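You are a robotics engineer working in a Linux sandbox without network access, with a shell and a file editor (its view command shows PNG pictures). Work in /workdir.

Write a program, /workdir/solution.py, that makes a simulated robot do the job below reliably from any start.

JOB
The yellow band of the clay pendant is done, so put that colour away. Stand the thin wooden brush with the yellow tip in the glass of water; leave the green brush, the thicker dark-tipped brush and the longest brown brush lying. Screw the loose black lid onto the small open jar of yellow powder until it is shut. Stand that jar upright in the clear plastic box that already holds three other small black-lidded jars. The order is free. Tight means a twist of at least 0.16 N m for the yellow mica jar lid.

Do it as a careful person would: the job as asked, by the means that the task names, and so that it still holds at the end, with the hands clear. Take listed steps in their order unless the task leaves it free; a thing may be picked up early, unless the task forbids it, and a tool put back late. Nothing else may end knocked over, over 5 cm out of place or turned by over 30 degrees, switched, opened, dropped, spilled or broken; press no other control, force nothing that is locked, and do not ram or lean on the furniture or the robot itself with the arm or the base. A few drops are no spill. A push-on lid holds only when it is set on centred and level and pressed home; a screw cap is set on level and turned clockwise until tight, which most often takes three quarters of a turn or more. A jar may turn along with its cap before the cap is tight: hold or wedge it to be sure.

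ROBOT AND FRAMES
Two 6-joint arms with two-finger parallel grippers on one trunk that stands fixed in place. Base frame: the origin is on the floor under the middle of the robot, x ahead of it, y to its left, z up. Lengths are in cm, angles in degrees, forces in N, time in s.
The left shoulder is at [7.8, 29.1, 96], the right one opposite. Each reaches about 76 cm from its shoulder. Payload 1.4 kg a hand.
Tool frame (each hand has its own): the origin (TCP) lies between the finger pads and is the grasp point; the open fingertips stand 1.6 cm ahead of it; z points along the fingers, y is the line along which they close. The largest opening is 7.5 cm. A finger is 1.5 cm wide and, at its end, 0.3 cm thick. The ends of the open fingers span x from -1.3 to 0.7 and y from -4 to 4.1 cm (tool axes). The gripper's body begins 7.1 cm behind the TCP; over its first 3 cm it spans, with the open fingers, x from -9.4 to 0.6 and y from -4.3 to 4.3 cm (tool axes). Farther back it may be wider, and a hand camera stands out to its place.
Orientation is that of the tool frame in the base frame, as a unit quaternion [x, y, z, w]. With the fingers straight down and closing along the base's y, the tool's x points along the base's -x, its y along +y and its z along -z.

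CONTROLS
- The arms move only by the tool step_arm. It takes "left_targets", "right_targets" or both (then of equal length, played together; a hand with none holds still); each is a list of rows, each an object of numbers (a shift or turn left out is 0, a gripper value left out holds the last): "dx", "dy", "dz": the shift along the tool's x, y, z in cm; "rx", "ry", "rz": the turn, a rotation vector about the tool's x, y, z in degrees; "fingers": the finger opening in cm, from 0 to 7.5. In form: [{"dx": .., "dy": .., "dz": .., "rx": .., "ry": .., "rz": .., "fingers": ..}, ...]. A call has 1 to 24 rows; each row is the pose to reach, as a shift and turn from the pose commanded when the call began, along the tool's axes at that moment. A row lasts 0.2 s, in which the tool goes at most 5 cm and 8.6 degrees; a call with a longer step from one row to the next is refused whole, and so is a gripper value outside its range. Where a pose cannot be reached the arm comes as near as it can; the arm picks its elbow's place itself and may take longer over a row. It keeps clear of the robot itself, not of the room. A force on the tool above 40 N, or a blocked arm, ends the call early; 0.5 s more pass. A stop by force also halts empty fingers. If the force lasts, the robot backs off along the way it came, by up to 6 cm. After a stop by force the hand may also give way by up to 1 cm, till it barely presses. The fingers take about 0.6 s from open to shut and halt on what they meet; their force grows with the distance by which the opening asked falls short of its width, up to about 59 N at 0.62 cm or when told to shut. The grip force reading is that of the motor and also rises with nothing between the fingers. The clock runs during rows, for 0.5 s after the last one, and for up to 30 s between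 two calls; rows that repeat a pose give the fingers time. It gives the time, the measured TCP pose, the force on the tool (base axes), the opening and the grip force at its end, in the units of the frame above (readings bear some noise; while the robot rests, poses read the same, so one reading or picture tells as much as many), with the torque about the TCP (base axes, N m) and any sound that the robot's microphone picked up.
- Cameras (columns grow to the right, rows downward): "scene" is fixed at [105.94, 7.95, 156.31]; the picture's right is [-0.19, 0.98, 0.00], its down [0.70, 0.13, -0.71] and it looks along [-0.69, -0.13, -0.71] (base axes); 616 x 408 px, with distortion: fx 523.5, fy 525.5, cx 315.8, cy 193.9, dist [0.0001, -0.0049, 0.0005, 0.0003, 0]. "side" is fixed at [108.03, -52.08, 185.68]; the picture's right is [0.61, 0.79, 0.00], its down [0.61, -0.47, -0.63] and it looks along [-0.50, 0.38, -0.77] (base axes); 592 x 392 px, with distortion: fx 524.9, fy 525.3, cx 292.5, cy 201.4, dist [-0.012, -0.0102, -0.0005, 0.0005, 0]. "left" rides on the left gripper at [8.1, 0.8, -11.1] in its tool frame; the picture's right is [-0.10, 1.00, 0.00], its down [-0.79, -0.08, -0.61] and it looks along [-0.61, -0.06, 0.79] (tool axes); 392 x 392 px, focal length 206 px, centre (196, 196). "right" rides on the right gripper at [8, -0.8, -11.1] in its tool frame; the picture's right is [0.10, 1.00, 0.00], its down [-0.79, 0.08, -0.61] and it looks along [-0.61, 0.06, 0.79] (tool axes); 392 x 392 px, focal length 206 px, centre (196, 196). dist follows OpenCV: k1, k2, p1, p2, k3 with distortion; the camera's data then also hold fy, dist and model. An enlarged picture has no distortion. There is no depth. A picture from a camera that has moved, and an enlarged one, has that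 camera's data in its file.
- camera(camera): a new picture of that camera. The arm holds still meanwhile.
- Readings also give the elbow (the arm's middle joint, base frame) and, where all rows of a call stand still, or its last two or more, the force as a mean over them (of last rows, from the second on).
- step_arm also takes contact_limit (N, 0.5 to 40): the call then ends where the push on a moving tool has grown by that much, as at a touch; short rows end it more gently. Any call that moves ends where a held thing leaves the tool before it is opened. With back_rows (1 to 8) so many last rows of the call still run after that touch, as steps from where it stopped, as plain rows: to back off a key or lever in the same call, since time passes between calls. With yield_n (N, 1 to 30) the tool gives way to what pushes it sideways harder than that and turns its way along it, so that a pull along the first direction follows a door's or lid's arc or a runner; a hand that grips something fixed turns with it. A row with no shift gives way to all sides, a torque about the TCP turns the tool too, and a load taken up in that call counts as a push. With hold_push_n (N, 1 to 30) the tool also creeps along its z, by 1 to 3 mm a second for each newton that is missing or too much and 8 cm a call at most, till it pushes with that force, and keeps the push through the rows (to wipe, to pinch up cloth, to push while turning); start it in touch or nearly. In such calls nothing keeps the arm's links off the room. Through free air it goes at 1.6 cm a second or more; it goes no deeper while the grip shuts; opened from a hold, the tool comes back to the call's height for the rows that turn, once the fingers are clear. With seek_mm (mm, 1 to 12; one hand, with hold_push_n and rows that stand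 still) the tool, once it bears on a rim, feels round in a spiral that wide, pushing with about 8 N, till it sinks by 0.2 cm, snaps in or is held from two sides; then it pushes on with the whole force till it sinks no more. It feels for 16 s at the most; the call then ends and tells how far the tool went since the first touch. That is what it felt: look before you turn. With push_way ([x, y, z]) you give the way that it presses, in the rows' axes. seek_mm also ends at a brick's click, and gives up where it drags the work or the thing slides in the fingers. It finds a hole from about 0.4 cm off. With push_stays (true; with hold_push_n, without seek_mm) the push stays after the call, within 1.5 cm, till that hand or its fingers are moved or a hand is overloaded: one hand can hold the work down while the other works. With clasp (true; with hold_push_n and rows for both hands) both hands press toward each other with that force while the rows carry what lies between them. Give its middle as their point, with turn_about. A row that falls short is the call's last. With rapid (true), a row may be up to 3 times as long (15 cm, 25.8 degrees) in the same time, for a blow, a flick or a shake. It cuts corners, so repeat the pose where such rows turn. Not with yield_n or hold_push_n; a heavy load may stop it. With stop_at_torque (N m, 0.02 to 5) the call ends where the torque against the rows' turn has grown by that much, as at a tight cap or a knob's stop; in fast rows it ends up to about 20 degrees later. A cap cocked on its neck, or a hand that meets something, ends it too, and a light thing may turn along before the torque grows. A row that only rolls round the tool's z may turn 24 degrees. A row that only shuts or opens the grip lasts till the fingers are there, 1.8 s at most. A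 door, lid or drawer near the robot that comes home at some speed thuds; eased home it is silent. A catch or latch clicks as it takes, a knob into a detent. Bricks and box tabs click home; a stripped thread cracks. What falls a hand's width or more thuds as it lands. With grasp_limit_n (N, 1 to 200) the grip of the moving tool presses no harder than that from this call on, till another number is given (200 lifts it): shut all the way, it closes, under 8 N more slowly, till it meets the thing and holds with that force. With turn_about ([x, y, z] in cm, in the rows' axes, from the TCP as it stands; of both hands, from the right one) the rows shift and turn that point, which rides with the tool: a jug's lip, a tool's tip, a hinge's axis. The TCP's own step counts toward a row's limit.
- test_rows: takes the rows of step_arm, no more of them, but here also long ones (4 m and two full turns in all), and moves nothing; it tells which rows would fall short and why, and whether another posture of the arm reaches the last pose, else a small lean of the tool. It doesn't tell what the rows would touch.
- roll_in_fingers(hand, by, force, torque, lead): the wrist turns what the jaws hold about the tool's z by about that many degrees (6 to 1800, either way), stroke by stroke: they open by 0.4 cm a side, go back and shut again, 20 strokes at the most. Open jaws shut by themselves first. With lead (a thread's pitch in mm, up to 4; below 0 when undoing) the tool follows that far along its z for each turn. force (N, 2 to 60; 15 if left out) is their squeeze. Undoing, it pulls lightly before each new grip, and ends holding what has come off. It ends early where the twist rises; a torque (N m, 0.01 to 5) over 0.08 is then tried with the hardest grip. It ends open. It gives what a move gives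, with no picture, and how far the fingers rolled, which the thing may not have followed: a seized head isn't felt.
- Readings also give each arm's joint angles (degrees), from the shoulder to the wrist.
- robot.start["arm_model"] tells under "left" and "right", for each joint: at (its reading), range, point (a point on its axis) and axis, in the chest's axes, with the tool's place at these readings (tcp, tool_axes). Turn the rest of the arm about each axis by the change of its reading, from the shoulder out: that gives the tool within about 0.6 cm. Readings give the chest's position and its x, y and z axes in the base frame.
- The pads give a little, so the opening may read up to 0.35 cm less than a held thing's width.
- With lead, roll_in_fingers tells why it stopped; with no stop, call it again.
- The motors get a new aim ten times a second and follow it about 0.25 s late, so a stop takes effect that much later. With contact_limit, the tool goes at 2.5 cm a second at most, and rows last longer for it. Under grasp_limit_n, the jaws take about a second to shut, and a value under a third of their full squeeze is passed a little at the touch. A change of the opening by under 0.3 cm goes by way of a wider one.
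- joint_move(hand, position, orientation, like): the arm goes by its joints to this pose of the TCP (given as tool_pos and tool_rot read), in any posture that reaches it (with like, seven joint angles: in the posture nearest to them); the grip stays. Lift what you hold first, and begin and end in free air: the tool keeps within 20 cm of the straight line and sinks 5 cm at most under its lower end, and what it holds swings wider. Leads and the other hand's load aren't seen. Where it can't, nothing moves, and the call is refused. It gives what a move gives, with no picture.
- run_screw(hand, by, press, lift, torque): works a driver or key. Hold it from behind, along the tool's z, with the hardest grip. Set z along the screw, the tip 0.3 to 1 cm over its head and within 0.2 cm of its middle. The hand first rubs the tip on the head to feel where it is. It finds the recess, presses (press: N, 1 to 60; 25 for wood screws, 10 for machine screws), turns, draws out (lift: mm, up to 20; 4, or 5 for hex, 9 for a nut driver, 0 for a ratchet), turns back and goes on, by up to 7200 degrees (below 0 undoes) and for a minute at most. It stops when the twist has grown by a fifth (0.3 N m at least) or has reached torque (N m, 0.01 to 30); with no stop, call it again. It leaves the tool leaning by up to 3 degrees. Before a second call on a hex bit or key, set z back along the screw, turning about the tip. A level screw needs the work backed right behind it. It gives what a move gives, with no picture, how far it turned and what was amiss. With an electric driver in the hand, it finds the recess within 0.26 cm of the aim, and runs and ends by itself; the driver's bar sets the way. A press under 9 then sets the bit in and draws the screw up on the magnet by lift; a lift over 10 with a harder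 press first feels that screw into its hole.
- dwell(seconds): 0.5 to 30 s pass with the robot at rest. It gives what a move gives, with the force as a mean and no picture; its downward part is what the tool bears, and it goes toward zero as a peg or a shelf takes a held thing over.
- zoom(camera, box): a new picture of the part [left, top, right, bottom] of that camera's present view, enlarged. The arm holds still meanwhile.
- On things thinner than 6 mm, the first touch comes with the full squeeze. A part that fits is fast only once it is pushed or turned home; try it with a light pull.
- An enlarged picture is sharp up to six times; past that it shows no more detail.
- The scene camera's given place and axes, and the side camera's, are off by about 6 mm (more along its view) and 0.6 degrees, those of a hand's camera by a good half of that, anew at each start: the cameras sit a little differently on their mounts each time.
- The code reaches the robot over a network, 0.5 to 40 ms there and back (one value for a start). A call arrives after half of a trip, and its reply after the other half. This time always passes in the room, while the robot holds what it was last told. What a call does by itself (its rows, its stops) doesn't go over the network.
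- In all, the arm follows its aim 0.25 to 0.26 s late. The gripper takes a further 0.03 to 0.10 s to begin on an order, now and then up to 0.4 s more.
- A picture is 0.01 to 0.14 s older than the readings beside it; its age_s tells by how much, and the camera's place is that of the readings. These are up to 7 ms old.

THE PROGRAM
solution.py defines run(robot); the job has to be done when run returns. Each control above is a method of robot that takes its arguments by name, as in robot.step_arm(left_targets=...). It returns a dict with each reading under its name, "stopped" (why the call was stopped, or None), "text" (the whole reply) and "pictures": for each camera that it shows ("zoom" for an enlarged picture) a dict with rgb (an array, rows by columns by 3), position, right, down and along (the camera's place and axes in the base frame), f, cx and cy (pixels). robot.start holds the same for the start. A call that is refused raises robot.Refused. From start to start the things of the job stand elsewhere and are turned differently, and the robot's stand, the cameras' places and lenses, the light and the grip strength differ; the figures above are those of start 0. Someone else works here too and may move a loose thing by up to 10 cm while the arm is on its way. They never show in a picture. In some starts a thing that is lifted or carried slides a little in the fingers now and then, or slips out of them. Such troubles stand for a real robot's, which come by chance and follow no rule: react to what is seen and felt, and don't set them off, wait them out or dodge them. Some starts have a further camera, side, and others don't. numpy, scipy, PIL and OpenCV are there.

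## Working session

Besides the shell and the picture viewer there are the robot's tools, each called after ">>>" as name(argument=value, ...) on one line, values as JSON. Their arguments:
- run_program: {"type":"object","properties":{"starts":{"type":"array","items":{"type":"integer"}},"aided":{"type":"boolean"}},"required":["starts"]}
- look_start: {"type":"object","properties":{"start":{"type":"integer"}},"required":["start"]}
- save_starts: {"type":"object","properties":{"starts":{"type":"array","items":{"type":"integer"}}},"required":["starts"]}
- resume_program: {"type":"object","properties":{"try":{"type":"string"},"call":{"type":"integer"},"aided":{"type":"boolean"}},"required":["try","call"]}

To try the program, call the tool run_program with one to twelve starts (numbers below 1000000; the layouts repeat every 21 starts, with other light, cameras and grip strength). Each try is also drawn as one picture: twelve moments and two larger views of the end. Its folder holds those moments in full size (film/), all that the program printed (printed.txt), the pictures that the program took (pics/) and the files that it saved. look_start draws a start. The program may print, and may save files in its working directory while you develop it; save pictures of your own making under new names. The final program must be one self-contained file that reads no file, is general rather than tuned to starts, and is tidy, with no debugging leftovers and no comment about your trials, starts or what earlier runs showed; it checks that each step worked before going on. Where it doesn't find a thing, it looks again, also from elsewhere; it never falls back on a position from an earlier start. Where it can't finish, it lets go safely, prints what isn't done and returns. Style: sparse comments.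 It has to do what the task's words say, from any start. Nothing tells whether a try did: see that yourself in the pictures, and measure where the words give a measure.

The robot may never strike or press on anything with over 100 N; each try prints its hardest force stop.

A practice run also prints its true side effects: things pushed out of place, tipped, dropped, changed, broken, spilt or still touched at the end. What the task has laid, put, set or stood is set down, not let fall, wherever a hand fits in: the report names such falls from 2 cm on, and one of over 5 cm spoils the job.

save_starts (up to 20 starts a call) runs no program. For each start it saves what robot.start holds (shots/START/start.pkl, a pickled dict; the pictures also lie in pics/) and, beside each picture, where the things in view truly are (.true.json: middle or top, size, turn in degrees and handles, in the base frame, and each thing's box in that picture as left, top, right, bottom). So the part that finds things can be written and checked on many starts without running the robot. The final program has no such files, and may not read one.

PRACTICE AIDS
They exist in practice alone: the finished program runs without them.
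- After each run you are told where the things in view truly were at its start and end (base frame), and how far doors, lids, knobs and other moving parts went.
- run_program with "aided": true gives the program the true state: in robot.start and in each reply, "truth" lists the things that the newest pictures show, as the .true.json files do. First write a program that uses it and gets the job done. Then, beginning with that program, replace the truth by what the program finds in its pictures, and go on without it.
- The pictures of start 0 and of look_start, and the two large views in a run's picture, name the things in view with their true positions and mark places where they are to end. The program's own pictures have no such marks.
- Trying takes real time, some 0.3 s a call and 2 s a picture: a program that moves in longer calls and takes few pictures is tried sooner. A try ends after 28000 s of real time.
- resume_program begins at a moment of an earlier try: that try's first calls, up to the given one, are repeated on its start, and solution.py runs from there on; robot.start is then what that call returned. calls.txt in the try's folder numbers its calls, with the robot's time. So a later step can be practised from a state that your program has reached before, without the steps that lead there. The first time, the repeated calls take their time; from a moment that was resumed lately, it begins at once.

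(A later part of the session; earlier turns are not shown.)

```bash
cd /workdir && ls && cat build.py && wc -l src/*
```

```text
aid.py
an3.py
an4.py
an5.py
an6.py
an7.py
an8.py
an9.py
base.py
build.py
cal.py
devwrap.py
dlog.py
ds.py
ds2.py
e1.py
e2.py
e3.py
e4.py
e5.py
e6.py
exp1.py
exp2.py
exp3.py
exp4.py
fault.py
fault_body.py
mkfault.py
mont.py
off.py
pics
rc.py
runs
sfm.py
shots
sm.py
solution.py
src
start0
sv.py
t1.py
t10.py
t11.py
t12.py
t13.py
t14.py
t15.py
t16.py
t17.py
t18.py
t19.py
t2.py
t20.py
t21.py
t22.py
t23.py
t24.py
t25.py
t26.py
t27.py
t28.py
t29.py
t3.py
t30.py
t31.py
t32.py
t33.py
t34.py
t4.py
t5.py
t6.py
t7.py
t8.py
t9.py
t_cal.py
tmp
tr.py
"""build.py final | dev [extra.py ...] [run:call]"""
import sys,glob
mode=sys.argv[1];extra=[a for a in sys.argv[2:] if a.endswith('.py')];rep=[a for a in sys.argv[2:] if ':' in a]
txt='\n\n'.join(open(f).read().strip('\n')+'\n' for f in sorted(glob.glob('src/p*.py'))+extra)
if mode=='dev':
    txt+='\n_REPLAY = %r\n'%((rep[0].split(':')[0],int(rep[0].split(':')[1])) if rep else None,)+open('devwrap.py').read()
compile(txt,'solution.py','exec');open('solution.py','w').write(txt);print(len(txt.splitlines()),'lines')
   73 src/p1_base.py
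  272 src/p2_arm.py
  296 src/p3_view.py
   80 src/p4_find.py
   89 src/p5_room.py
  238 src/p6_things.py
  636 src/p7_job.py
 1684 total
```

```bash
cd /workdir && cat src/p1_base.py src/p2_arm.py
```

```text
"""Put the yellow colour away: lid onto the jar, jar into the clear box, brush into the water glass.

Lengths are in cm, angles in degrees, all places in the base frame.
"""
import itertools

import cv2
import numpy as np
from scipy.spatial.transform import Rotation

UP = np.array([0.0, 0.0, 1.0])
WORKTOP = 80.0                      # nominal; the survey measures it
AREA = (22.0, 78.0, -46.0, 46.0)    # part of the worktop that is searched: x from, to, y from, to

LID_RADIUS, LID_HEIGHT, THREAD_PITCH = 1.8, 1.45, 0.33
JAR_RADIUS, JAR_HEIGHT, CLOSED_HEIGHT = 1.73, 3.3, 3.62
GLASS_RADIUS, GLASS_HEIGHT, GLASS_DEPTH = 3.4, 7.6, 7.0
BOX_SIZE, BOX_HEIGHT = np.array([15.9, 11.9]), 3.6
BRUSH_LENGTH, ROD_HEIGHT = 20.0, 0.45
APEX = np.array([0.63, 0.0, 1.48])  # the corner of a fingertip, in the tool frame


class Trouble(Exception):
    """A step did not work."""


def turn(vector):
    return Rotation.from_rotvec(vector, degrees=True).as_matrix()


def turn_of(matrix):
    return Rotation.from_matrix(matrix).as_rotvec(degrees=True)


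def orthonormal(matrix):
    u, _, v = np.linalg.svd(matrix)
    return u @ v


def unit(v):
    return v / np.linalg.norm(v, axis=-1, keepdims=True)


def heading(angle):
    a = np.radians(angle)
    return np.stack([np.cos(a), np.sin(a), 0 * a], -1)


def bearing(v):
    return float(np.degrees(np.arctan2(v[1], v[0])))


def wrap(angle):
    return (angle + 180) % 360 - 180


def at_height(p, z):
    return np.array([p[0], p[1], z], float)


def apart(a, b):
    return float(np.hypot(a[0] - b[0], a[1] - b[1]))


def attitude(yaw, tilt=0.0):
    """Fingers down, then swung forward by tilt; forward is the side away from the hand's camera."""
    return turn([0, 0, yaw]) @ turn([0, -tilt, 0]) @ np.diag([-1.0, 1.0, -1.0])


def skew(v):
    return np.cross(np.eye(3), v[..., None, :])


# ---------------------------------------------------------------- arms

class Chain:
    """Kinematics of one arm, as its motors read it and as it truly stands."""

    JOINTS = [0, 1, 3, 4, 5, 6]
    HOME = np.array([0.0, 20, 85, 75, 90, 0])
    # spread of: six joint zeros, wrist sag (2), mounting place, camera place, camera turn
    SPREAD = np.array([0.7, 0.15, 0.15, 4, 3, 3] + [0.15] * 2 + [0.2] * 3 + [0.06] * 3 + [0.3] * 3)

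    def __init__(self, start, side):
        model, chest = start["arm_model"][side], np.array(start["chest position"])
        self.zero = np.array(model["at"])[self.JOINTS]
        self.limits = np.array(model["range"])[self.JOINTS]
        self.points = np.array(model["point"])[self.JOINTS] + chest
        self.axes = unit(np.array(model["axis"])[self.JOINTS])
        self.tcp = np.array(model["tcp"]) + chest
        self.tool = orthonormal(np.array(model["tool_axes"]).T)
        self.set_errors(np.zeros(len(self.SPREAD)))

    def read(self, q):
        """Tool place, axes, Jacobian (per degree) and joint points for these joint angles."""
        R, t, axes, points = np.eye(3), np.zeros(3), [], []
        for axis, point, angle in zip(self.axes, self.points, np.radians(q - self.zero)):
            axes.append(R @ axis)
            points.append(R @ point + t)
            M = cv2.Rodrigues(axis * angle)[0]
            t, R = R @ (point - M @ point) + t, R @ M
        p, axes, points = R @ self.tcp + t, np.array(axes), np.array(points)
        return p, R @ self.tool, np.vstack([np.radians(np.cross(axes, p - points)).T, axes.T]), points

    def _bent(self, q):
        p, _, J, points = self.read(q)
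        weight = np.cross(0.62 * points[5] + 0.38 * p - points[3:5], -0.11 * UP)
        sag = (weight * J[3:, 3:5].T).sum(1) * (self.errors[6:8] + [0.4, 0.25])
        return q + self.errors[:6] + np.r_[0, 0, 0, sag, 0]

    def set_errors(self, errors):
        self.errors = errors
        self.shift = self.read(self.HOME)[0] - self.read(self._bent(self.HOME))[0] + errors[8:11] - 0.15 * UP

    def true(self, q):
        p, R, J, points = self.read(self._bent(q))
        return p + self.shift, R, J, points + self.shift

    def solve(self, p, R, q, model=None):
        """Joint angles for a pose, and their least distance from a limit (negative: out of reach)."""
        q, weight = q.astype(float), np.array([1, 1, 1, 0.4, 0.4, 0.4])
        for _ in range(30):
            here, axes, J, _ = (model or self.true)(q)
            miss = np.r_[p - here, np.degrees(cv2.Rodrigues(R @ axes.T)[0][:, 0])] * weight
            if np.abs(miss).max() < 0.003:
                return q, self.margin(q)
            J = J * weight[:, None]
            step = np.linalg.solve(J.T @ J + 1e-4 * np.eye(6), J.T @ miss)
            q = q + step * min(1, 25 / np.abs(step).max())
        return q, -90.0

    def margin(self, q):
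        both = np.array([q, q + self.errors[:6]])
        return float(min((both - self.limits[:, 0]).min(), (self.limits[:, 1] - both).min()))

    def posture(self, p, R):
        """Like solve, from a guess with the elbow up."""
        inward = np.sign(self.axes[0][2])
        azimuth = bearing(p - self.points[0])
        roll = wrap(bearing(np.cross(R[:, 1], UP)) - azimuth)
        return self.solve(p, R, np.array([inward * azimuth, 35, 75, 60, 90, -inward * roll]))


def eased(length, speed):
    """Fractions of a way that is gone in steps of speed at the most, ever smaller toward its end."""
    steps = [0.04, 0.08, 0.14, 0.24]
    while sum(steps) < length:
        steps.append(min(1.7 * steps[-1], speed))
    return np.cumsum(steps[::-1]) / sum(steps)


class Arm:
    """Moves one hand in true poses, making up for the joints' friction.

    The motors' aim is the posture goal plus a lead against friction. In free air the goal is set back to where the
    arm has got to after each move; in moves that press on something it is kept.
    """

    LAG = np.array([0.18, 0.75, 0.32, 0.27, 0.26, 0.3])

    def __init__(self, robot, side):
        self.robot, self.side = robot, side
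        self.chain = Chain(robot.start, side)
        self.take(robot.start)
        self.goal, self.lead = self.q, np.zeros(6)
        picture = robot.start["pictures"][side]
        p, R = self.chain.read(self.q)[:2]
        self.eye = R.T @ (np.array(picture["position"]) - p)
        self.eye_axes = R.T @ camera_axes(picture)

    def take(self, reply):
        side = self.side
        rough = np.array(reply[side + "_joint angles"], float)[Chain.JOINTS]
        p, R, J, _ = self.chain.read(rough)
        weight = np.array([5, 5, 5, 0.3, 0.3, 0.3])
        miss = np.r_[reply[side + "_tool_pos"] - p, turn_of(Rotation.from_quat(reply[side + "_tool_rot"]).as_matrix() @ R.T)]
        J = J * weight[:, None]
        self.q = rough + np.linalg.solve(J.T @ J + 0.2 * np.eye(6), J.T @ (miss * weight))
        self.gap = reply[side + "_finger_gap"]
        self.stopped = reply["stopped"]

    @property
    def p(self):
        return self.chain.true(self.q)[0]

    @property
    def R(self):
        return self.chain.true(self.q)[1]

    def _rows_between(self, a, b):
        (p0, R0), (p1, R1) = self.chain.read(a)[:2], self.chain.read(b)[:2]
        return int(max(np.linalg.norm(p1 - p0) / 4.2, np.linalg.norm(turn_of(R0.T @ R1)) / 8.0)) + 1

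    def command(self, aims, fingers=None, **options):
        """Play joint aims as rows; returns whether they ran to their end."""
        last = self.goal + self.lead
        aims = [q for a, b in zip([last] + aims, aims) for q in np.linspace(a, b, self._rows_between(a, b) + 1)[1:]]
        for first in range(0, len(aims), 24):
            p0, R0 = self.chain.read(last)[:2]
            rows = []
            for last in aims[first:first + 24]:
                p, R = self.chain.read(last)[:2]
                values = np.r_[R0.T @ (p - p0), turn_of(R0.T @ R)]
                rows.append(dict(zip(("dx", "dy", "dz", "rx", "ry", "rz"), map(float, values))))
                if fingers is not None:
                    rows[-1]["fingers"] = float(fingers)
            self.take(self.robot.step_arm(**{self.side + "_targets": rows}, **options))
            if self.stopped:
                self.goal, self.lead = self.q, np.zeros(6)
                return False
        return True

    def follow(self, postures, fingers=None, pressing=False, **options):
        """Run through postures, each joint's aim leading it by its friction lag."""
        lead, wanted, last, aims = self.lead, np.zeros(6), self.goal, []
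        for k, q in enumerate(postures):
            ahead = postures[min(k + 3, len(postures) - 1)] - last
            wanted = np.where(np.abs(ahead) > 0.06, np.sign(ahead) * self.LAG, wanted)
            lead = lead + np.clip(wanted - lead, -0.7 * self.LAG, 0.7 * self.LAG)
            aims.append(q + lead)
            last = q
        if self.command(aims, fingers, **options):
            self.goal = last if pressing else self.q
            self.lead = np.clip(aims[-1] - self.goal, -self.LAG - 0.06, self.LAG + 0.06)
        elif "stop_at_torque" not in options:
            raise Trouble(f"the {self.side} hand was stopped: {self.stopped}")

    def trim(self, p, R, within):
        """Correct the hand's place; the shoulder, which sticks most, is spared where that tilts the hand little."""
        weight, pushed = np.array([1, 1, 1, 0.1, 0.1, 0.1]), np.zeros(3)
        for _ in range(8):
            here, axes, J, _ = self.chain.true(self.q)
            miss = np.r_[p - here, turn_of(R @ axes.T)]
            if np.linalg.norm(miss[:3]) < within and np.linalg.norm(miss[3:]) < 1.5 or np.linalg.norm(pushed) > 1.2:
                return
            step = np.linalg.lstsq(J * weight[:, None] * [1, 0, 1, 1, 1, 1], miss * weight, rcond=None)[0]
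            if np.linalg.norm((miss - J @ step)[3:]) > 1.0:
                step = np.linalg.solve(J.T @ J + 1e-4 * np.eye(6), J.T @ miss)
            self.follow([self.q + s * step for s in (0.3, 0.55, 0.75, 0.85)])
            pushed += p - self.p

    def line(self, p, R, speed):
        """Postures along the straight way to a pose, slowing at its end; speed is in cm a row."""
        p0, R0 = self.chain.true(self.goal)[:2]
        swing = turn_of(R0.T @ R)
        postures, q = [], self.goal
        for s in eased(max(np.linalg.norm(p - p0), np.linalg.norm(swing) * max(speed / 6.5, 0.25)), speed):
            q, margin = self.chain.solve(p0 + s * (p - p0), R0 @ turn(s * swing), q)
            if margin < min(0.5, self.chain.margin(self.goal) - 0.5):
                raise Trouble(f"the {self.side} hand cannot reach {np.round(p, 1)}")
            postures.append(q)
        return postures

    def move(self, p, R, speed=2.0, within=None):
        """Go straight to a pose; with within (cm), correct until the hand is that near."""
        self.follow(self.line(p, R, speed))
        if within:
            self.trim(p, R, within)

    def press(self, p, R, speed=0.3):
        """Go slowly toward a pose that may lie a little beyond a touch."""
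        self.follow(self.line(p, R, speed), pressing=True)

    def swing(self, p, R, fingers=None):
        """Go to a pose in free air by turning the joints evenly."""
        goal, margin = self.chain.posture(p, R)
        if margin < 0.5:
            raise Trouble(f"the {self.side} hand cannot reach {np.round(p, 1)}")
        poses = [self.chain.read(q)[:2] for q in np.linspace(self.goal, goal, 13)]
        steps = [max(np.linalg.norm(b[0] - a[0]) / 3.2, np.linalg.norm(turn_of(a[1].T @ b[1])) / 6.5)
                 for a, b in zip(poses, poses[1:])]
        self.follow(list(np.linspace(self.goal, goal, int(12 * max(steps)) + 2)[1:]), fingers)

    def glide(self, p, R):
        """Go straight if the joints allow it, else by turning them evenly."""
        try:
            self.line(p, R, 2.0)
        except Trouble:
            return self.swing(p, R)
        self.move(p, R)

    def screw(self, p, R, point, angle, step=7.0, **options):
        """Turn the hand clockwise from the pose p, R about its z through point; returns the angle that it went."""
        axis, postures, q = -R[:, 2], [], self.goal
        for a in np.linspace(0, angle, int(abs(angle) / step) + 2)[1:]:
            M = turn(-a * axis)
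            q, margin = self.chain.solve(point + M @ (p - point) - a / 360 * THREAD_PITCH * axis, M @ R, q)
            if margin < 1:
                break
            postures.append(q)
        if postures:
            self.follow(postures, **options)
        went = np.degrees(np.arctan2(np.cross(self.R[:, 1], R[:, 1]) @ axis, self.R[:, 1] @ R[:, 1]))
        return angle / 2 + wrap(went - angle / 2)

    def reaches(self, p, R):
        """Whether a pose is in reach with the elbow bent; a stretched arm misjudges forces."""
        if apart(p, self.chain.points[0]) > 75:
            return False
        q, margin = self.chain.posture(p, R)
        return margin > 2.5 and q[2] > 33

    def leaning(self, p, R):
        """R, leant away from the shoulder no more than it takes to reach p."""
        axis = unit(np.cross(p - self.chain.points[0], UP))
        for tilt in range(0, 72, 2):
            if self.reaches(p, turn(tilt * axis) @ R):
                return turn(tilt * axis) @ R
        raise Trouble(f"the {self.side} hand cannot reach {np.round(p, 1)}")

    def grip(self, fingers, force=None):
        options = {} if force is None else {"grasp_limit_n": force}
        self.command([self.goal + self.lead] * 2, fingers, **options)

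    def relax(self):
        """Take back what the command presses with."""
        self.command([self.q] * 2)
        self.goal, self.lead = self.q, np.zeros(6)

    def mount(self, view):
        """Give a picture of this hand the camera's true place."""
        p, R = self.chain.true(view.q)[:2]
        view.C = p + R @ (self.eye + self.chain.errors[11:14])
        view.R = R @ turn(self.chain.errors[14:17]) @ self.eye_axes
        view.tool = p, R

    def look(self, box=None):
        if box is None:
            picture = self.robot.camera(camera=self.side)["pictures"][self.side]
        else:
            picture = self.robot.zoom(camera=self.side, box=[int(b) for b in box])["pictures"]["zoom"]
        view = View(picture)
        view.q, view.arm = self.q, self
        self.mount(view)
        view.hide_gripper(self.gap)
        return view

    def look_at(self, point, radius):
        """An enlarged picture of a ball of that radius."""
        view = View(self.robot.start["pictures"][self.side])
        view.q = self.q
        self.mount(view)
        return self.look(view.box_around(point, radius))
```

```bash
cd /workdir && cat src/p3_view.py src/p4_find.py src/p5_room.py
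```

```text
# ---------------------------------------------------------------- pictures

def camera_axes(picture):
    return orthonormal(np.array([picture["right"], picture["down"], picture["along"]], float).T)


class View:
    """A picture with its pinhole camera; mask marks the pixels that show the room."""

    def __init__(self, picture):
        self.rgb = np.asarray(picture["rgb"], np.uint8)
        self.C, self.R = np.array(picture["position"], float), camera_axes(picture)
        self.f, self.c = float(picture["f"]), np.array([picture["cx"], picture["cy"]]) - 0.5
        self.mask = np.full(self.rgb.shape[:2], 255, np.uint8)
        self.arm = None

    def pixel(self, points):
        x = (np.asarray(points, float) - self.C) @ self.R
        return x[..., :2] / np.maximum(x[..., 2:], 1e-2) * self.f + self.c

    def ray(self, pixels):
        n = (np.asarray(pixels, float) - self.c) / self.f
        return np.concatenate([n, np.ones_like(n[..., :1])], -1) @ self.R.T

    def on_level(self, pixels, z):
        ray = self.ray(pixels)
        return self.C + ray * ((z - self.C[2]) / ray[..., 2])[..., None]

    def scale(self, point):
        """Pixels to the cm at a point."""
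        return self.f / max((point - self.C) @ self.R[:, 2], 1.0)

    def sample(self, image, pixels):
        flat = np.clip(pixels, -9, 3e4).astype(np.float32).reshape(-1, pixels.shape[-2], 2)
        values = cv2.remap(image, flat[..., 0], flat[..., 1], cv2.INTER_LINEAR)
        return values.reshape(pixels.shape[:-1] + image.shape[2:])

    def shows(self, pixels):
        return self.sample(self.mask, pixels) > 250

    def box_around(self, point, radius):
        size = np.array(self.rgb.shape[1::-1], float)
        reach = np.ptp(self.pixel(point + radius * np.vstack([np.eye(3), -np.eye(3)])), axis=0)
        span = size * np.clip((reach / size).max(), 1 / 6, 1)
        corner = np.clip(self.pixel(point) - span / 2, 0, size - span)
        return [int(v) for v in np.r_[corner, corner + span]]

    def hide(self, points):
        outline = cv2.convexHull(np.clip(self.pixel(points), -9000, 9000).astype(np.int32))
        cv2.fillConvexPoly(self.mask, outline, 0)

    def hide_gripper(self, gap):
        p, R = self.tool
        finger = np.array([(0.8, -0.12, 1.72), (0.8, 0.5, 1.72), (-0.2, -0.12, 1.72), (0.9, 2.9, -6), (0.9, -0.12, -6),
                           (-9, -0.12, -6), (-9, 2.9, -6)]) + [0, gap / 2, 0]
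        body = np.array(list(itertools.product((-10, 0.6), (-7, 7), (-5.5, -12))))
        for part in (finger, finger * [1, -1, 1], body):
            self.hide(part @ R.T + p)

    def top(self, z, grid):
        """The picture laid onto the level z, and where it is valid."""
        onto = np.array([[0, 1 / grid.res, grid.x], [1 / grid.res, 0, grid.y], [0, 0, z]]) - np.outer(self.C, UP)
        H = np.array([[self.f, 0, self.c[0]], [0, self.f, self.c[1]], [0, 0, 1]]) @ self.R.T @ onto
        size = grid.shape[::-1]
        rgb = cv2.warpPerspective(self.rgb, H, size, flags=cv2.INTER_CUBIC | cv2.WARP_INVERSE_MAP,
                                  borderMode=cv2.BORDER_REPLICATE)
        valid = cv2.warpPerspective(self.mask, H, size, flags=cv2.INTER_NEAREST | cv2.WARP_INVERSE_MAP) > 0
        depth = H[2, 0] * np.arange(size[0]) + H[2, 1] * np.arange(size[1])[:, None] + H[2, 2]
        return rgb, valid & (depth > 1) & (self.f ** 2 * (self.C[2] - z) > 12 * depth ** 3)


class Grid:
    """A raster over the worktop: rows run along x, columns along y, res cells to the cm."""

    def __init__(self, res, area=AREA):
        self.res, self.x, self.y = res, area[0], area[2]
        self.shape = int((area[1] - area[0]) * res) + 1, int((area[3] - area[2]) * res) + 1

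    @classmethod
    def around(cls, p, radius, res):
        return cls(res, (p[0] - radius, p[0] + radius, p[1] - radius, p[1] + radius))

    def place(self, row, column, z):
        row, column = np.broadcast_arrays(row, column)
        return np.stack([self.x + row / self.res, self.y + column / self.res, np.full(row.shape, float(z))], -1)

    def places(self, z):
        return self.place(np.arange(self.shape[0])[:, None], np.arange(self.shape[1]), z)

    def sample(self, image, points):
        cells = ((points[..., :2] - [self.x, self.y]) * self.res).astype(np.float32).reshape(-1, points.shape[-2], 2)
        values = cv2.remap(image, cells[..., 1], cells[..., 0], cv2.INTER_LINEAR)
        return values.reshape(points.shape[:-1] + image.shape[2:])


class Overhead:
    """The fixed scene camera; its enlarged pictures are joined into one sharp view."""

    def __init__(self, robot):
        self.robot = robot
        given = View(robot.start["pictures"]["scene"])
        self.C, self.R = given.C, given.R

    def look(self, area=AREA, detail=18.0, height=8.0):
        whole = self.robot.camera(camera="scene")["pictures"]["scene"]
        view = View(whole)
        view.C, view.R = self.C, self.R
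        size = np.array(view.rgb.shape[1::-1])
        spots = np.concatenate([Grid(1, area).places(z).reshape(-1, 3) for z in (WORKTOP, WORKTOP + height)])
        zoom = np.clip(detail / view.scale(spots.mean(0)), 1.5, 6)
        spots = np.clip(view.pixel(spots), 0, size - 1)
        tile = (size / zoom).astype(int)
        first = np.minimum(spots.min(0), size - tile)
        last = np.maximum(spots.max(0) - tile, first)
        counts = np.ceil((last - first) / (tile - 5)).astype(int) + 1
        tiles = []
        for corner in itertools.product(*(np.linspace(a, b, n).astype(int) for a, b, n in zip(first, last, counts))):
            if ((spots >= corner) & (spots <= corner + tile)).all(1).any():
                box = [int(v) for v in np.r_[corner, corner + tile]]
                tiles.append(View(self.robot.zoom(camera="scene", box=box)["pictures"]["zoom"]))
        self._join(view, tiles, whole.get("fy", whole["f"]))
        return view

    def look_at(self, p, radius, detail=24.0, height=5.0):
        return self.look((p[0] - radius, p[0] + radius, p[1] - radius, p[1] + radius), detail, height)

    @staticmethod
    def _join(view, tiles, fy):
        f = tiles[0].f
        c = np.max([t.c * f / t.f for t in tiles], 0)
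        size = tuple(int(v) for v in c + np.max([(t.rgb.shape[1::-1] - t.c) * f / t.f for t in tiles], 0))

        def lay(image, focal, centre, **options):
            k = f / np.asarray(focal)
            return cv2.warpAffine(image, np.c_[np.diag(k), c - k * centre], size, **options).astype(np.float32)

        whole = lay(view.rgb, (view.f, fy), view.c).max(2)
        total, weight = np.zeros(size[::-1] + (3,), np.float32), np.zeros(size[::-1], np.float32)
        for t in tiles:
            rgb = lay(t.rgb, (t.f, t.f), t.c, flags=cv2.INTER_CUBIC, borderMode=cv2.BORDER_REPLICATE)
            inner = cv2.distanceTransform(np.pad(t.mask[1:-1, 1:-1], 1), cv2.DIST_C, 3)
            inner, bright = lay(inner, (t.f, t.f), t.c) ** 3, rgb.max(2)
            both = (inner > 1) & (bright > 20) & (bright < 240) & (whole < 240)
            gain = np.median(whole[both] / bright[both]) if both.any() else 1.0
            total += rgb * (gain * inner)[..., None]
            weight += inner
        view.rgb = np.clip(total / np.maximum(weight, 1e-6)[..., None], 0, 255).astype(np.uint8)
        view.mask, view.f, view.c = np.uint8(weight > 0) * 255, f, c


# ---------------------------------------------------------------- calibration

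def place_camera(arm, views):
    """Measure where the hand's camera sits, from its open fingertips, which stay dark in all these views."""
    view, (p, R) = views[0], views[0].tool
    bright = np.sort([v.rgb.max(2) for v in views], 0)[-2].astype(np.float32)
    across, along = np.meshgrid(np.arange(-1.3, 1.3, 0.01), np.arange(-2, 1.6, 0.01))
    spread, slopes = arm.gap + 0.34, []
    for side in (-1, 1):
        plane = APEX + np.stack([0.8 * along, side * spread / 2 + across, 0.6 * along], -1)
        patch = view.sample(bright, view.pixel(plane @ R.T + p))
        dark = patch < (np.percentile(patch[:60], 15) + np.median(patch[240:])) / 2
        labels = cv2.connectedComponents(np.uint8(dark))[1]
        finger = labels == np.bincount(labels[:30][dark[:30]]).argmax()
        end = np.flatnonzero(finger.sum(1) > 8).max()
        rows = slice(max(end - 15, 0), end + 1)
        ray = np.array([plane[end, 0, 0], plane[rows, :, 1][finger[rows]].mean(), plane[end, 0, 2]]) - R.T @ (view.C - p)
        slopes.append(ray / ray[2])
    eye = APEX - np.mean(slopes, 0) * spread / (slopes[1][1] - slopes[0][1])
    if np.linalg.norm(eye - arm.eye) < 1.8 and abs(slopes[1][0] - slopes[0][0]) < 0.012:
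        arm.eye = eye


def features(view):
    grid = Grid(12)
    rgb, valid = view.top(WORKTOP + 0.7, grid)
    valid = cv2.erode(np.uint8(valid), np.ones((9, 9), np.uint8))
    x, y, w, h = cv2.boundingRect(valid)
    if min(w, h) < 30:
        return None
    sift = cv2.SIFT_create(nfeatures=2500, contrastThreshold=0.012, edgeThreshold=12, enable_precise_upscale=True)
    keys, looks = sift.detectAndCompute(cv2.cvtColor(rgb[y:y + h, x:x + w], cv2.COLOR_RGB2GRAY), valid[y:y + h, x:x + w])
    if len(keys) < 10:
        return None
    cells = np.array([k.pt for k in keys]) + [x, y]
    places = grid.place(cells[:, 1], cells[:, 0], WORKTOP + 0.7)
    return {"place": places, "ray": (view.pixel(places) - view.c) / view.f,
            "look": np.sqrt(looks / np.maximum(looks.sum(1, keepdims=True), 1)),
            "angle": np.array([k.angle for k in keys]), "size": np.array([k.size for k in keys])}


def matches(a, b, reach):
    likeness = a["look"] @ b["look"].T
    for axis in (0, 1):
        likeness[np.abs(a["place"][:, axis, None] - b["place"][:, axis]) > reach] = 0
    i, j = np.arange(len(likeness)), likeness.argmax(1)
    best, mutual = likeness[i, j], likeness.argmax(0)[j] == i
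    likeness[i, j] = 0
    good = (mutual & (1 - best < 0.6 * (1 - np.maximum(likeness.max(1), 0.7)))
            & (np.abs(wrap(a["angle"] - b["angle"][j])) < 25) & (np.abs(np.log(a["size"] / b["size"][j])) < 0.45))
    i, j = i[good], j[good]
    if len(i) >= 8:
        agree = cv2.findHomography(a["place"][i, :2], b["place"][j, :2], cv2.RANSAC, 2.0)[1]
        if agree is not None and agree.sum() >= 7:
            return zip(i[agree[:, 0] > 0], j[agree[:, 0] > 0])
    return []


def landmarks(views, reach):
    """Spots seen in several views: their rough places, and per sighting the view, the spot and the ray."""
    found, parent = [features(v) for v in views], {}

    def root(node):
        while parent.setdefault(node, node) != node:
            node = parent[node]
        return node

    for a, b in itertools.combinations([k for k, f in enumerate(found) if f], 2):
        for i, j in matches(found[a], found[b], reach):
            parent[root((a, i))] = root((b, j))
    tracks, places, sightings = {}, [], []
    for node in list(parent):
        tracks.setdefault(root(node), []).append(node)
    for track in tracks.values():
        seen = {v for v, _ in track}
        if len(seen) == len(track) and (len(track) > 2 or 0 in seen):
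            sightings += [(v, len(places), *found[v]["ray"][i]) for v, i in track]
            places.append(np.mean([found[v]["place"][i] for v, i in track], 0))
    if len(places) < 40:
        raise Trouble("the cameras see too little in common")
    sightings = np.array(sightings)
    return np.array(places), sightings[:, 0].astype(int), sightings[:, 1].astype(int), sightings[:, 2:]


def calibrate(views, arms, given, reach):
    """Bundle adjustment of the arms' errors and the scene camera (views[0], nominally at given).

    Returns the places of the landmarks that the scene camera confirms.
    """
    X, of_view, of_spot, rays = landmarks(views, reach)
    n, m = len(views), len(Chain.SPREAD)
    own = m * len(arms)
    spread = np.r_[np.tile(Chain.SPREAD, len(arms)), [0.45] * 6, ([0.07] * 3 + [0.15] * 3) * (n - 1)]
    state = np.r_[np.concatenate([arm.chain.errors for arm in arms]), np.zeros(6 * n)]
    state[own:own + 6] = np.r_[views[0].C - given.C, turn_of(views[0].R @ given.R.T)]

    def cameras(state):
        for k, arm in enumerate(arms):
            arm.chain.set_errors(state[k * m:(k + 1) * m].copy())
        views[0].C, views[0].R = given.C, given.R
        for view in views[1:]:
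            view.arm.mount(view)
        extra = state[own:].reshape(n, 6)
        return np.array([v.C for v in views]) + extra[:, :3], turn(extra[:, 3:]) @ np.array([v.R for v in views])

    C, R = cameras(state)
    D = np.c_[np.zeros((6 * n, own)), np.eye(6 * n)]
    for k in range(own):
        C1, R1 = cameras(state + 0.1 * (np.arange(len(state)) == k))
        D[:, k] = np.c_[C1 - C, turn_of(R1 @ R.transpose(0, 2, 1))].ravel() / 0.1
    for step in range(24):
        C, R = cameras(state)
        sight = X[of_spot] - C[of_view]
        x = np.einsum("nji,nj->ni", R[of_view], sight)
        gain = np.linalg.norm(sight, axis=1)[:, None] / 0.04
        miss = (x[:, :2] / x[:, 2:] - rays) * gain
        J = np.concatenate([np.broadcast_to(np.eye(2), (len(x), 2, 2)), -x[:, :2, None] / x[:, 2:, None]], 2)
        J_spot = (J * (gain / x[:, 2:])[..., None]) @ R[of_view].transpose(0, 2, 1)
        J_view = np.concatenate([-J_spot, np.radians(J_spot @ skew(sight))], 2)
        slack = max(1.0, 4 * reach * 0.75 ** step)
        weight = (1 / (slack + (miss ** 2).sum(1) / slack) ** 2)[:, None, None]
        W_view, W_spot = weight * J_view.transpose(0, 2, 1), weight * J_spot.transpose(0, 2, 1)
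        H, g = np.zeros((n, n, 6, 6)), np.zeros((n, 6))
        V, h = np.tile(1e-3 * np.eye(3), (len(X), 1, 1)), np.zeros((len(X), 3))
        np.add.at(H, (of_view, of_view), W_view @ J_view)
        np.add.at(g, of_view, (W_view @ miss[..., None])[..., 0])
        np.add.at(V, of_spot, W_spot @ J_spot)
        np.add.at(h, of_spot, (W_spot @ miss[..., None])[..., 0])
        rise = X[:, 2] - np.median(X[:, 2])
        V[:, 2, 2] += 0.02 / (1 + rise ** 2)
        h[:, 2] += 0.02 * rise / (1 + rise ** 2)
        B = np.zeros((len(X), n, 6, 3))
        B[of_spot, of_view] = W_view @ J_spot
        B, V = B.reshape(len(X), 6 * n, 3), np.linalg.inv(V)
        BV, B = (M.transpose(1, 0, 2).reshape(6 * n, -1) for M in (B @ V, B))
        H = H.transpose(0, 2, 1, 3).reshape(6 * n, 6 * n) - BV @ B.T
        change = -np.linalg.solve(D.T @ H @ D + np.diag(spread ** -2.0), D.T @ (g.ravel() - BV @ h.ravel()) + state / spread ** 2)
        state = state + change
        X = X - (V @ (h + (B.T @ D @ change).reshape(-1, 3))[..., None])[..., 0]
    for view, place, axes in zip(views, *cameras(state)):
        view.C, view.R = place, axes
    good = (miss ** 2).sum(1) < 6
    support = np.bincount(of_spot[good], minlength=len(X))
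    return X[[s for s in of_spot[good & (of_view == 0)] if support[s] > 1]]


# ---------------------------------------------------------------- outlines

LEVEL = np.eye(3)


def tones(rgb, blur=0.7):
    """A picture on a scale on which dark and bright edges count alike."""
    return cv2.GaussianBlur(np.log(rgb.astype(np.float32) + 12), (0, 0), blur)


def ring(centre, radius, count=60, axes=LEVEL):
    angles = np.arange(count) * 360 / count
    return centre + radius * heading(angles) @ axes.T, heading(angles + 90) @ axes.T


def wall(view, top, radius, height, axes):
    """The edges that a view has of a cylinder's wall: the near lower rim and both sides, with their tangents."""
    points, tangents = ring(top, radius, 60, axes)
    facing = ((points - top) * (view.C - points)).sum(1) > 0
    drop = -height * axes[:, 2]
    sides = points[facing != np.roll(facing, 1)]
    sides = np.concatenate([sides + s * drop for s in np.linspace(0.1, 0.9, 5)])
    return np.concatenate([points[facing] + drop, sides]), np.concatenate([tangents[facing], np.tile(drop, (len(sides), 1))])


def lid_edges(view, top, axes):
    bevel = 0.12
    parts = ring(top, LID_RADIUS - bevel, 60, axes), wall(view, top - bevel * axes[:, 2], LID_RADIUS, LID_HEIGHT - bevel, axes)
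    return [np.concatenate(p) for p in zip(*parts)]


def jar_edges(view, top, axes):
    parts = ring(top, 1.55, 60, axes), ring(top, 1.39, 60, axes), wall(view, top - 1.2 * axes[:, 2], JAR_RADIUS, 1.8, axes)
    return [np.concatenate(p) for p in zip(*parts)]


def rim_edges(view, top, axes):
    return ring(top, GLASS_RADIUS, 90, axes)


def steps_at(view, tone, points, tangents, shifts, width):
    """For each shift of a curve, the picture's change across it and along it, and which of its points are in view."""
    along = unit(view.pixel(points + 0.01 * tangents) - view.pixel(points)) * max(width * view.scale(points.mean(0)), 0.9)
    pixels = view.pixel(points + shifts[:, None])
    changes = [np.linalg.norm(view.sample(tone, pixels + way) - view.sample(tone, pixels - way), axis=-1)
               for way in (along[:, ::-1] * [1, -1], along)]
    return *changes, view.shows(pixels)


def fit(view, edges, top, axes, reach, depth):
    """Move a round thing, by reach in its plane and depth along the view, until its edges lie best on the picture's."""
    ways, tone = np.array([axes[:, 0], axes[:, 1], unit(top - view.C)]), tones(view.rgb)
    for step in (0.16, 0.06, 0.02):
        steps = [np.arange(-int(r / s), int(r / s) + 1) * s for r, s in ((reach, step), (reach, step), (depth, 2.5 * step))]
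        shifts = np.stack(np.meshgrid(*steps), -1).reshape(-1, 3) @ ways
        across, _, seen = steps_at(view, tone, *edges(view, top, axes), shifts, 0.7 * step + 0.02)
        score = (seen * across / (across + 0.5)).sum(1) / np.maximum(seen.sum(1), 0.7 * seen.sum(1).max() + 1)
        top, reach, depth = top + shifts[score.argmax()], 1.6 * step, min(depth, 3.5 * step)
    return top


def support(view, edges, top, axes):
    """The part of a thing's edges that the picture truly shows."""
    shifts = 0.04 * np.vstack([0 * UP, view.R.T[:2], -view.R.T[:2]])
    across, along, seen = steps_at(view, tones(view.rgb, 1.2), *edges(view, top, axes), shifts, 0.07)
    return ((across > np.maximum(2.5 * along, 0.1)).any(0) & seen[0]).sum() / max(seen[0].sum(), 0.4 * seen.shape[1])


def locate(view, edges, top, axes=LEVEL, reach=2.0, depth=0.5):
    """The top of a round thing near the expected place, or None."""
    top = fit(view, edges, top, axes, reach, depth)
    return top if support(view, edges, top, axes) > 0.75 else None


def likeness(before, now, centre):
    """How alike two views from about one viewpoint show the surroundings of a point."""
    plane = centre + np.arange(-4, 4, 0.1)[:, None, None] * before.R[:, 1] + np.arange(-8, 8, 0.1)[:, None] * before.R[:, 0]
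    patches = [view.sample(tones(view.rgb), view.pixel(plane)) for view in (before, now)]
    before, now = (cv2.GaussianBlur(patch, (0, 0), 1.2) - cv2.GaussianBlur(patch, (0, 0), 5) for patch in patches)
    return float(cv2.matchTemplate(now, before[6:-6, 6:-6], cv2.TM_CCOEFF_NORMED).max())
# ---------------------------------------------------------------- obstacles

def hand_points(gap):
    """Points all over a hand with that opening, in its tool frame."""
    t, across, outer, side = (a.ravel() for a in np.meshgrid([0, 0.08, 0.18, 0.3, 0.45, 0.6, 0.8, 1], [0, 0.5, 1], [0, 1], [-1, 1]))
    fingers = np.stack([0.63 - 9.6 * t * across, side * (gap / 2 + outer * (0.3 + 2.6 * t)), 1.6 - 7.6 * t], -1)
    body = list(itertools.product((0.6, -4.4, -9.4), (-5.5, -2.7, 0, 2.7, 5.5), (-7.1, -10)))
    camera = list(itertools.product((3, 5, 6.7, 8.1, 9.5), (-2, 0, 2), (-9.7, -11.1, -12.5)))
    return np.concatenate([fingers, body, camera])


class Post:
    """What stands within radius of a level line or point, up to its height."""

    def __init__(self, ends, radius):
        self.ends, self.radius = np.reshape(ends, (-1, 3)), radius
        self.weight = 100 if len(self.ends) == 1 else 45

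    def clearance(self, points):
        way, offsets = (self.ends[-1] - self.ends[0])[:2], points[:, :2] - self.ends[0, :2]
        along = np.clip(offsets @ way / (way @ way + 1e-9), 0, 1)
        beside = np.linalg.norm(offsets - along[:, None] * way, axis=1) - self.radius
        return np.hypot(np.maximum(beside, 0), np.maximum(points[:, 2] - self.ends[0, 2], 0)).min()


class Relief:
    """How high things stand on the worktop, from the levels at which the views agree."""

    STEP = 0.4

    def __init__(self, views, level):
        self.grid, self.level = Grid(5), level
        rises = np.arange(26) * self.STEP
        agreement = np.array([self._agreement(views, level + rise) for rise in rises])
        sure = agreement.max(0) > 0.2
        self.height = np.where(sure, rises[agreement.argmax(0)], 0).astype(np.float32)
        flat = cv2.morphologyEx(np.uint8(agreement[0] > np.maximum(agreement[2:].max(0), 0.25)), cv2.MORPH_OPEN, np.ones((3, 3)))
        self.worktop = cv2.fillConvexPoly(0 * flat, cv2.convexHull(cv2.findNonZero(flat)), 1)
        self.posts = {}
        self._layers = None

    def _agreement(self, views, z):
        total = np.zeros(self.grid.shape + (3,), np.float32)
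        own, count = np.zeros((2,) + self.grid.shape, np.float32)
        for view in views:
            rgb, valid = view.top(z, self.grid)
            detail = cv2.GaussianBlur(np.log(rgb.astype(np.float32) + 12), (0, 0), 0.7)
            detail -= cv2.GaussianBlur(detail, (0, 0), 2.0)
            valid = cv2.erode(np.uint8(valid), np.ones((5, 5)))
            detail *= (valid / np.sqrt(cv2.GaussianBlur((detail ** 2).sum(2), (0, 0), 1.7) + 0.03 ** 2))[..., None]
            total += detail
            own += (detail ** 2).sum(2)
            count += valid
        return cv2.GaussianBlur(((total ** 2).sum(2) - own) / (count * (count - 1) + 6), (0, 0), 1.7)

    def _cells(self, points):
        return np.round((np.reshape(points, (-1, 3))[:, 1::-1] - [self.grid.y, self.grid.x]) * self.grid.res).astype(np.int32)

    def paint(self, points, width, height):
        cv2.polylines(self.height, [np.repeat(self._cells(points), 2, 0)], True, height, int(width * self.grid.res))
        self._layers = None

    def add_contents(self, views, corners):
        """Raise what lies in the box, which differs in colour from its floor."""
        inside = cv2.fillConvexPoly(0 * self.worktop, self._cells(corners), 1) > 0
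        image = tones(merged(views, self.level + JAR_RADIUS, self.grid))
        odd = inside & (np.linalg.norm(image - np.median(image[inside], 0), axis=-1) > 0.45)
        self.height[cv2.morphologyEx(np.uint8(odd), cv2.MORPH_OPEN, np.ones((5, 5))) > 0] = BOX_HEIGHT
        self._layers = None

    def add(self, name, post):
        self.paint(post.ends, 2 * post.radius + 2, 0)
        self.posts[name] = post

    def crowding(self, points, but=()):
        """A cost for how near these points come to things; posts are the things whose shape is known."""
        if self._layers is None:
            self._layers = np.array([cv2.GaussianBlur(np.float32(self.height > 0.75 * rise + 0.1), (0, 0), (0.25 + 0.12 * rise) * self.grid.res)
                                     for rise in np.arange(36) * self.STEP])
        cells = np.c_[(points[:, 2] - self.level) / self.STEP, (points[:, :2] - [self.grid.x, self.grid.y]) * self.grid.res]
        cost = self._layers[tuple(np.clip(np.round(cells).astype(int), 0, np.array(self._layers.shape) - 1).T)].sum()
        return float(cost) + sum(post.weight * np.exp(-post.clearance(points) / 0.4) for name, post in self.posts.items() if name not in but)

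    def free_spots(self, radius):
        """Places with no raised thing within radius, well inside the worktop."""
        room = cv2.distanceTransform(np.pad(self.worktop & (self.height < 0.5), 1), cv2.DIST_L2, 5)[1:-1, 1:-1] / self.grid.res
        inside = cv2.distanceTransform(np.pad(self.worktop, 1), cv2.DIST_L2, 5)[1:-1, 1:-1] / self.grid.res
        spots = self.grid.places(self.level)[::4, ::4][((room > radius) & (inside > 6))[::4, ::4]]
        return [s for s in spots if all(post.clearance(s[None]) > radius + 0.5 for post in self.posts.values())]
```

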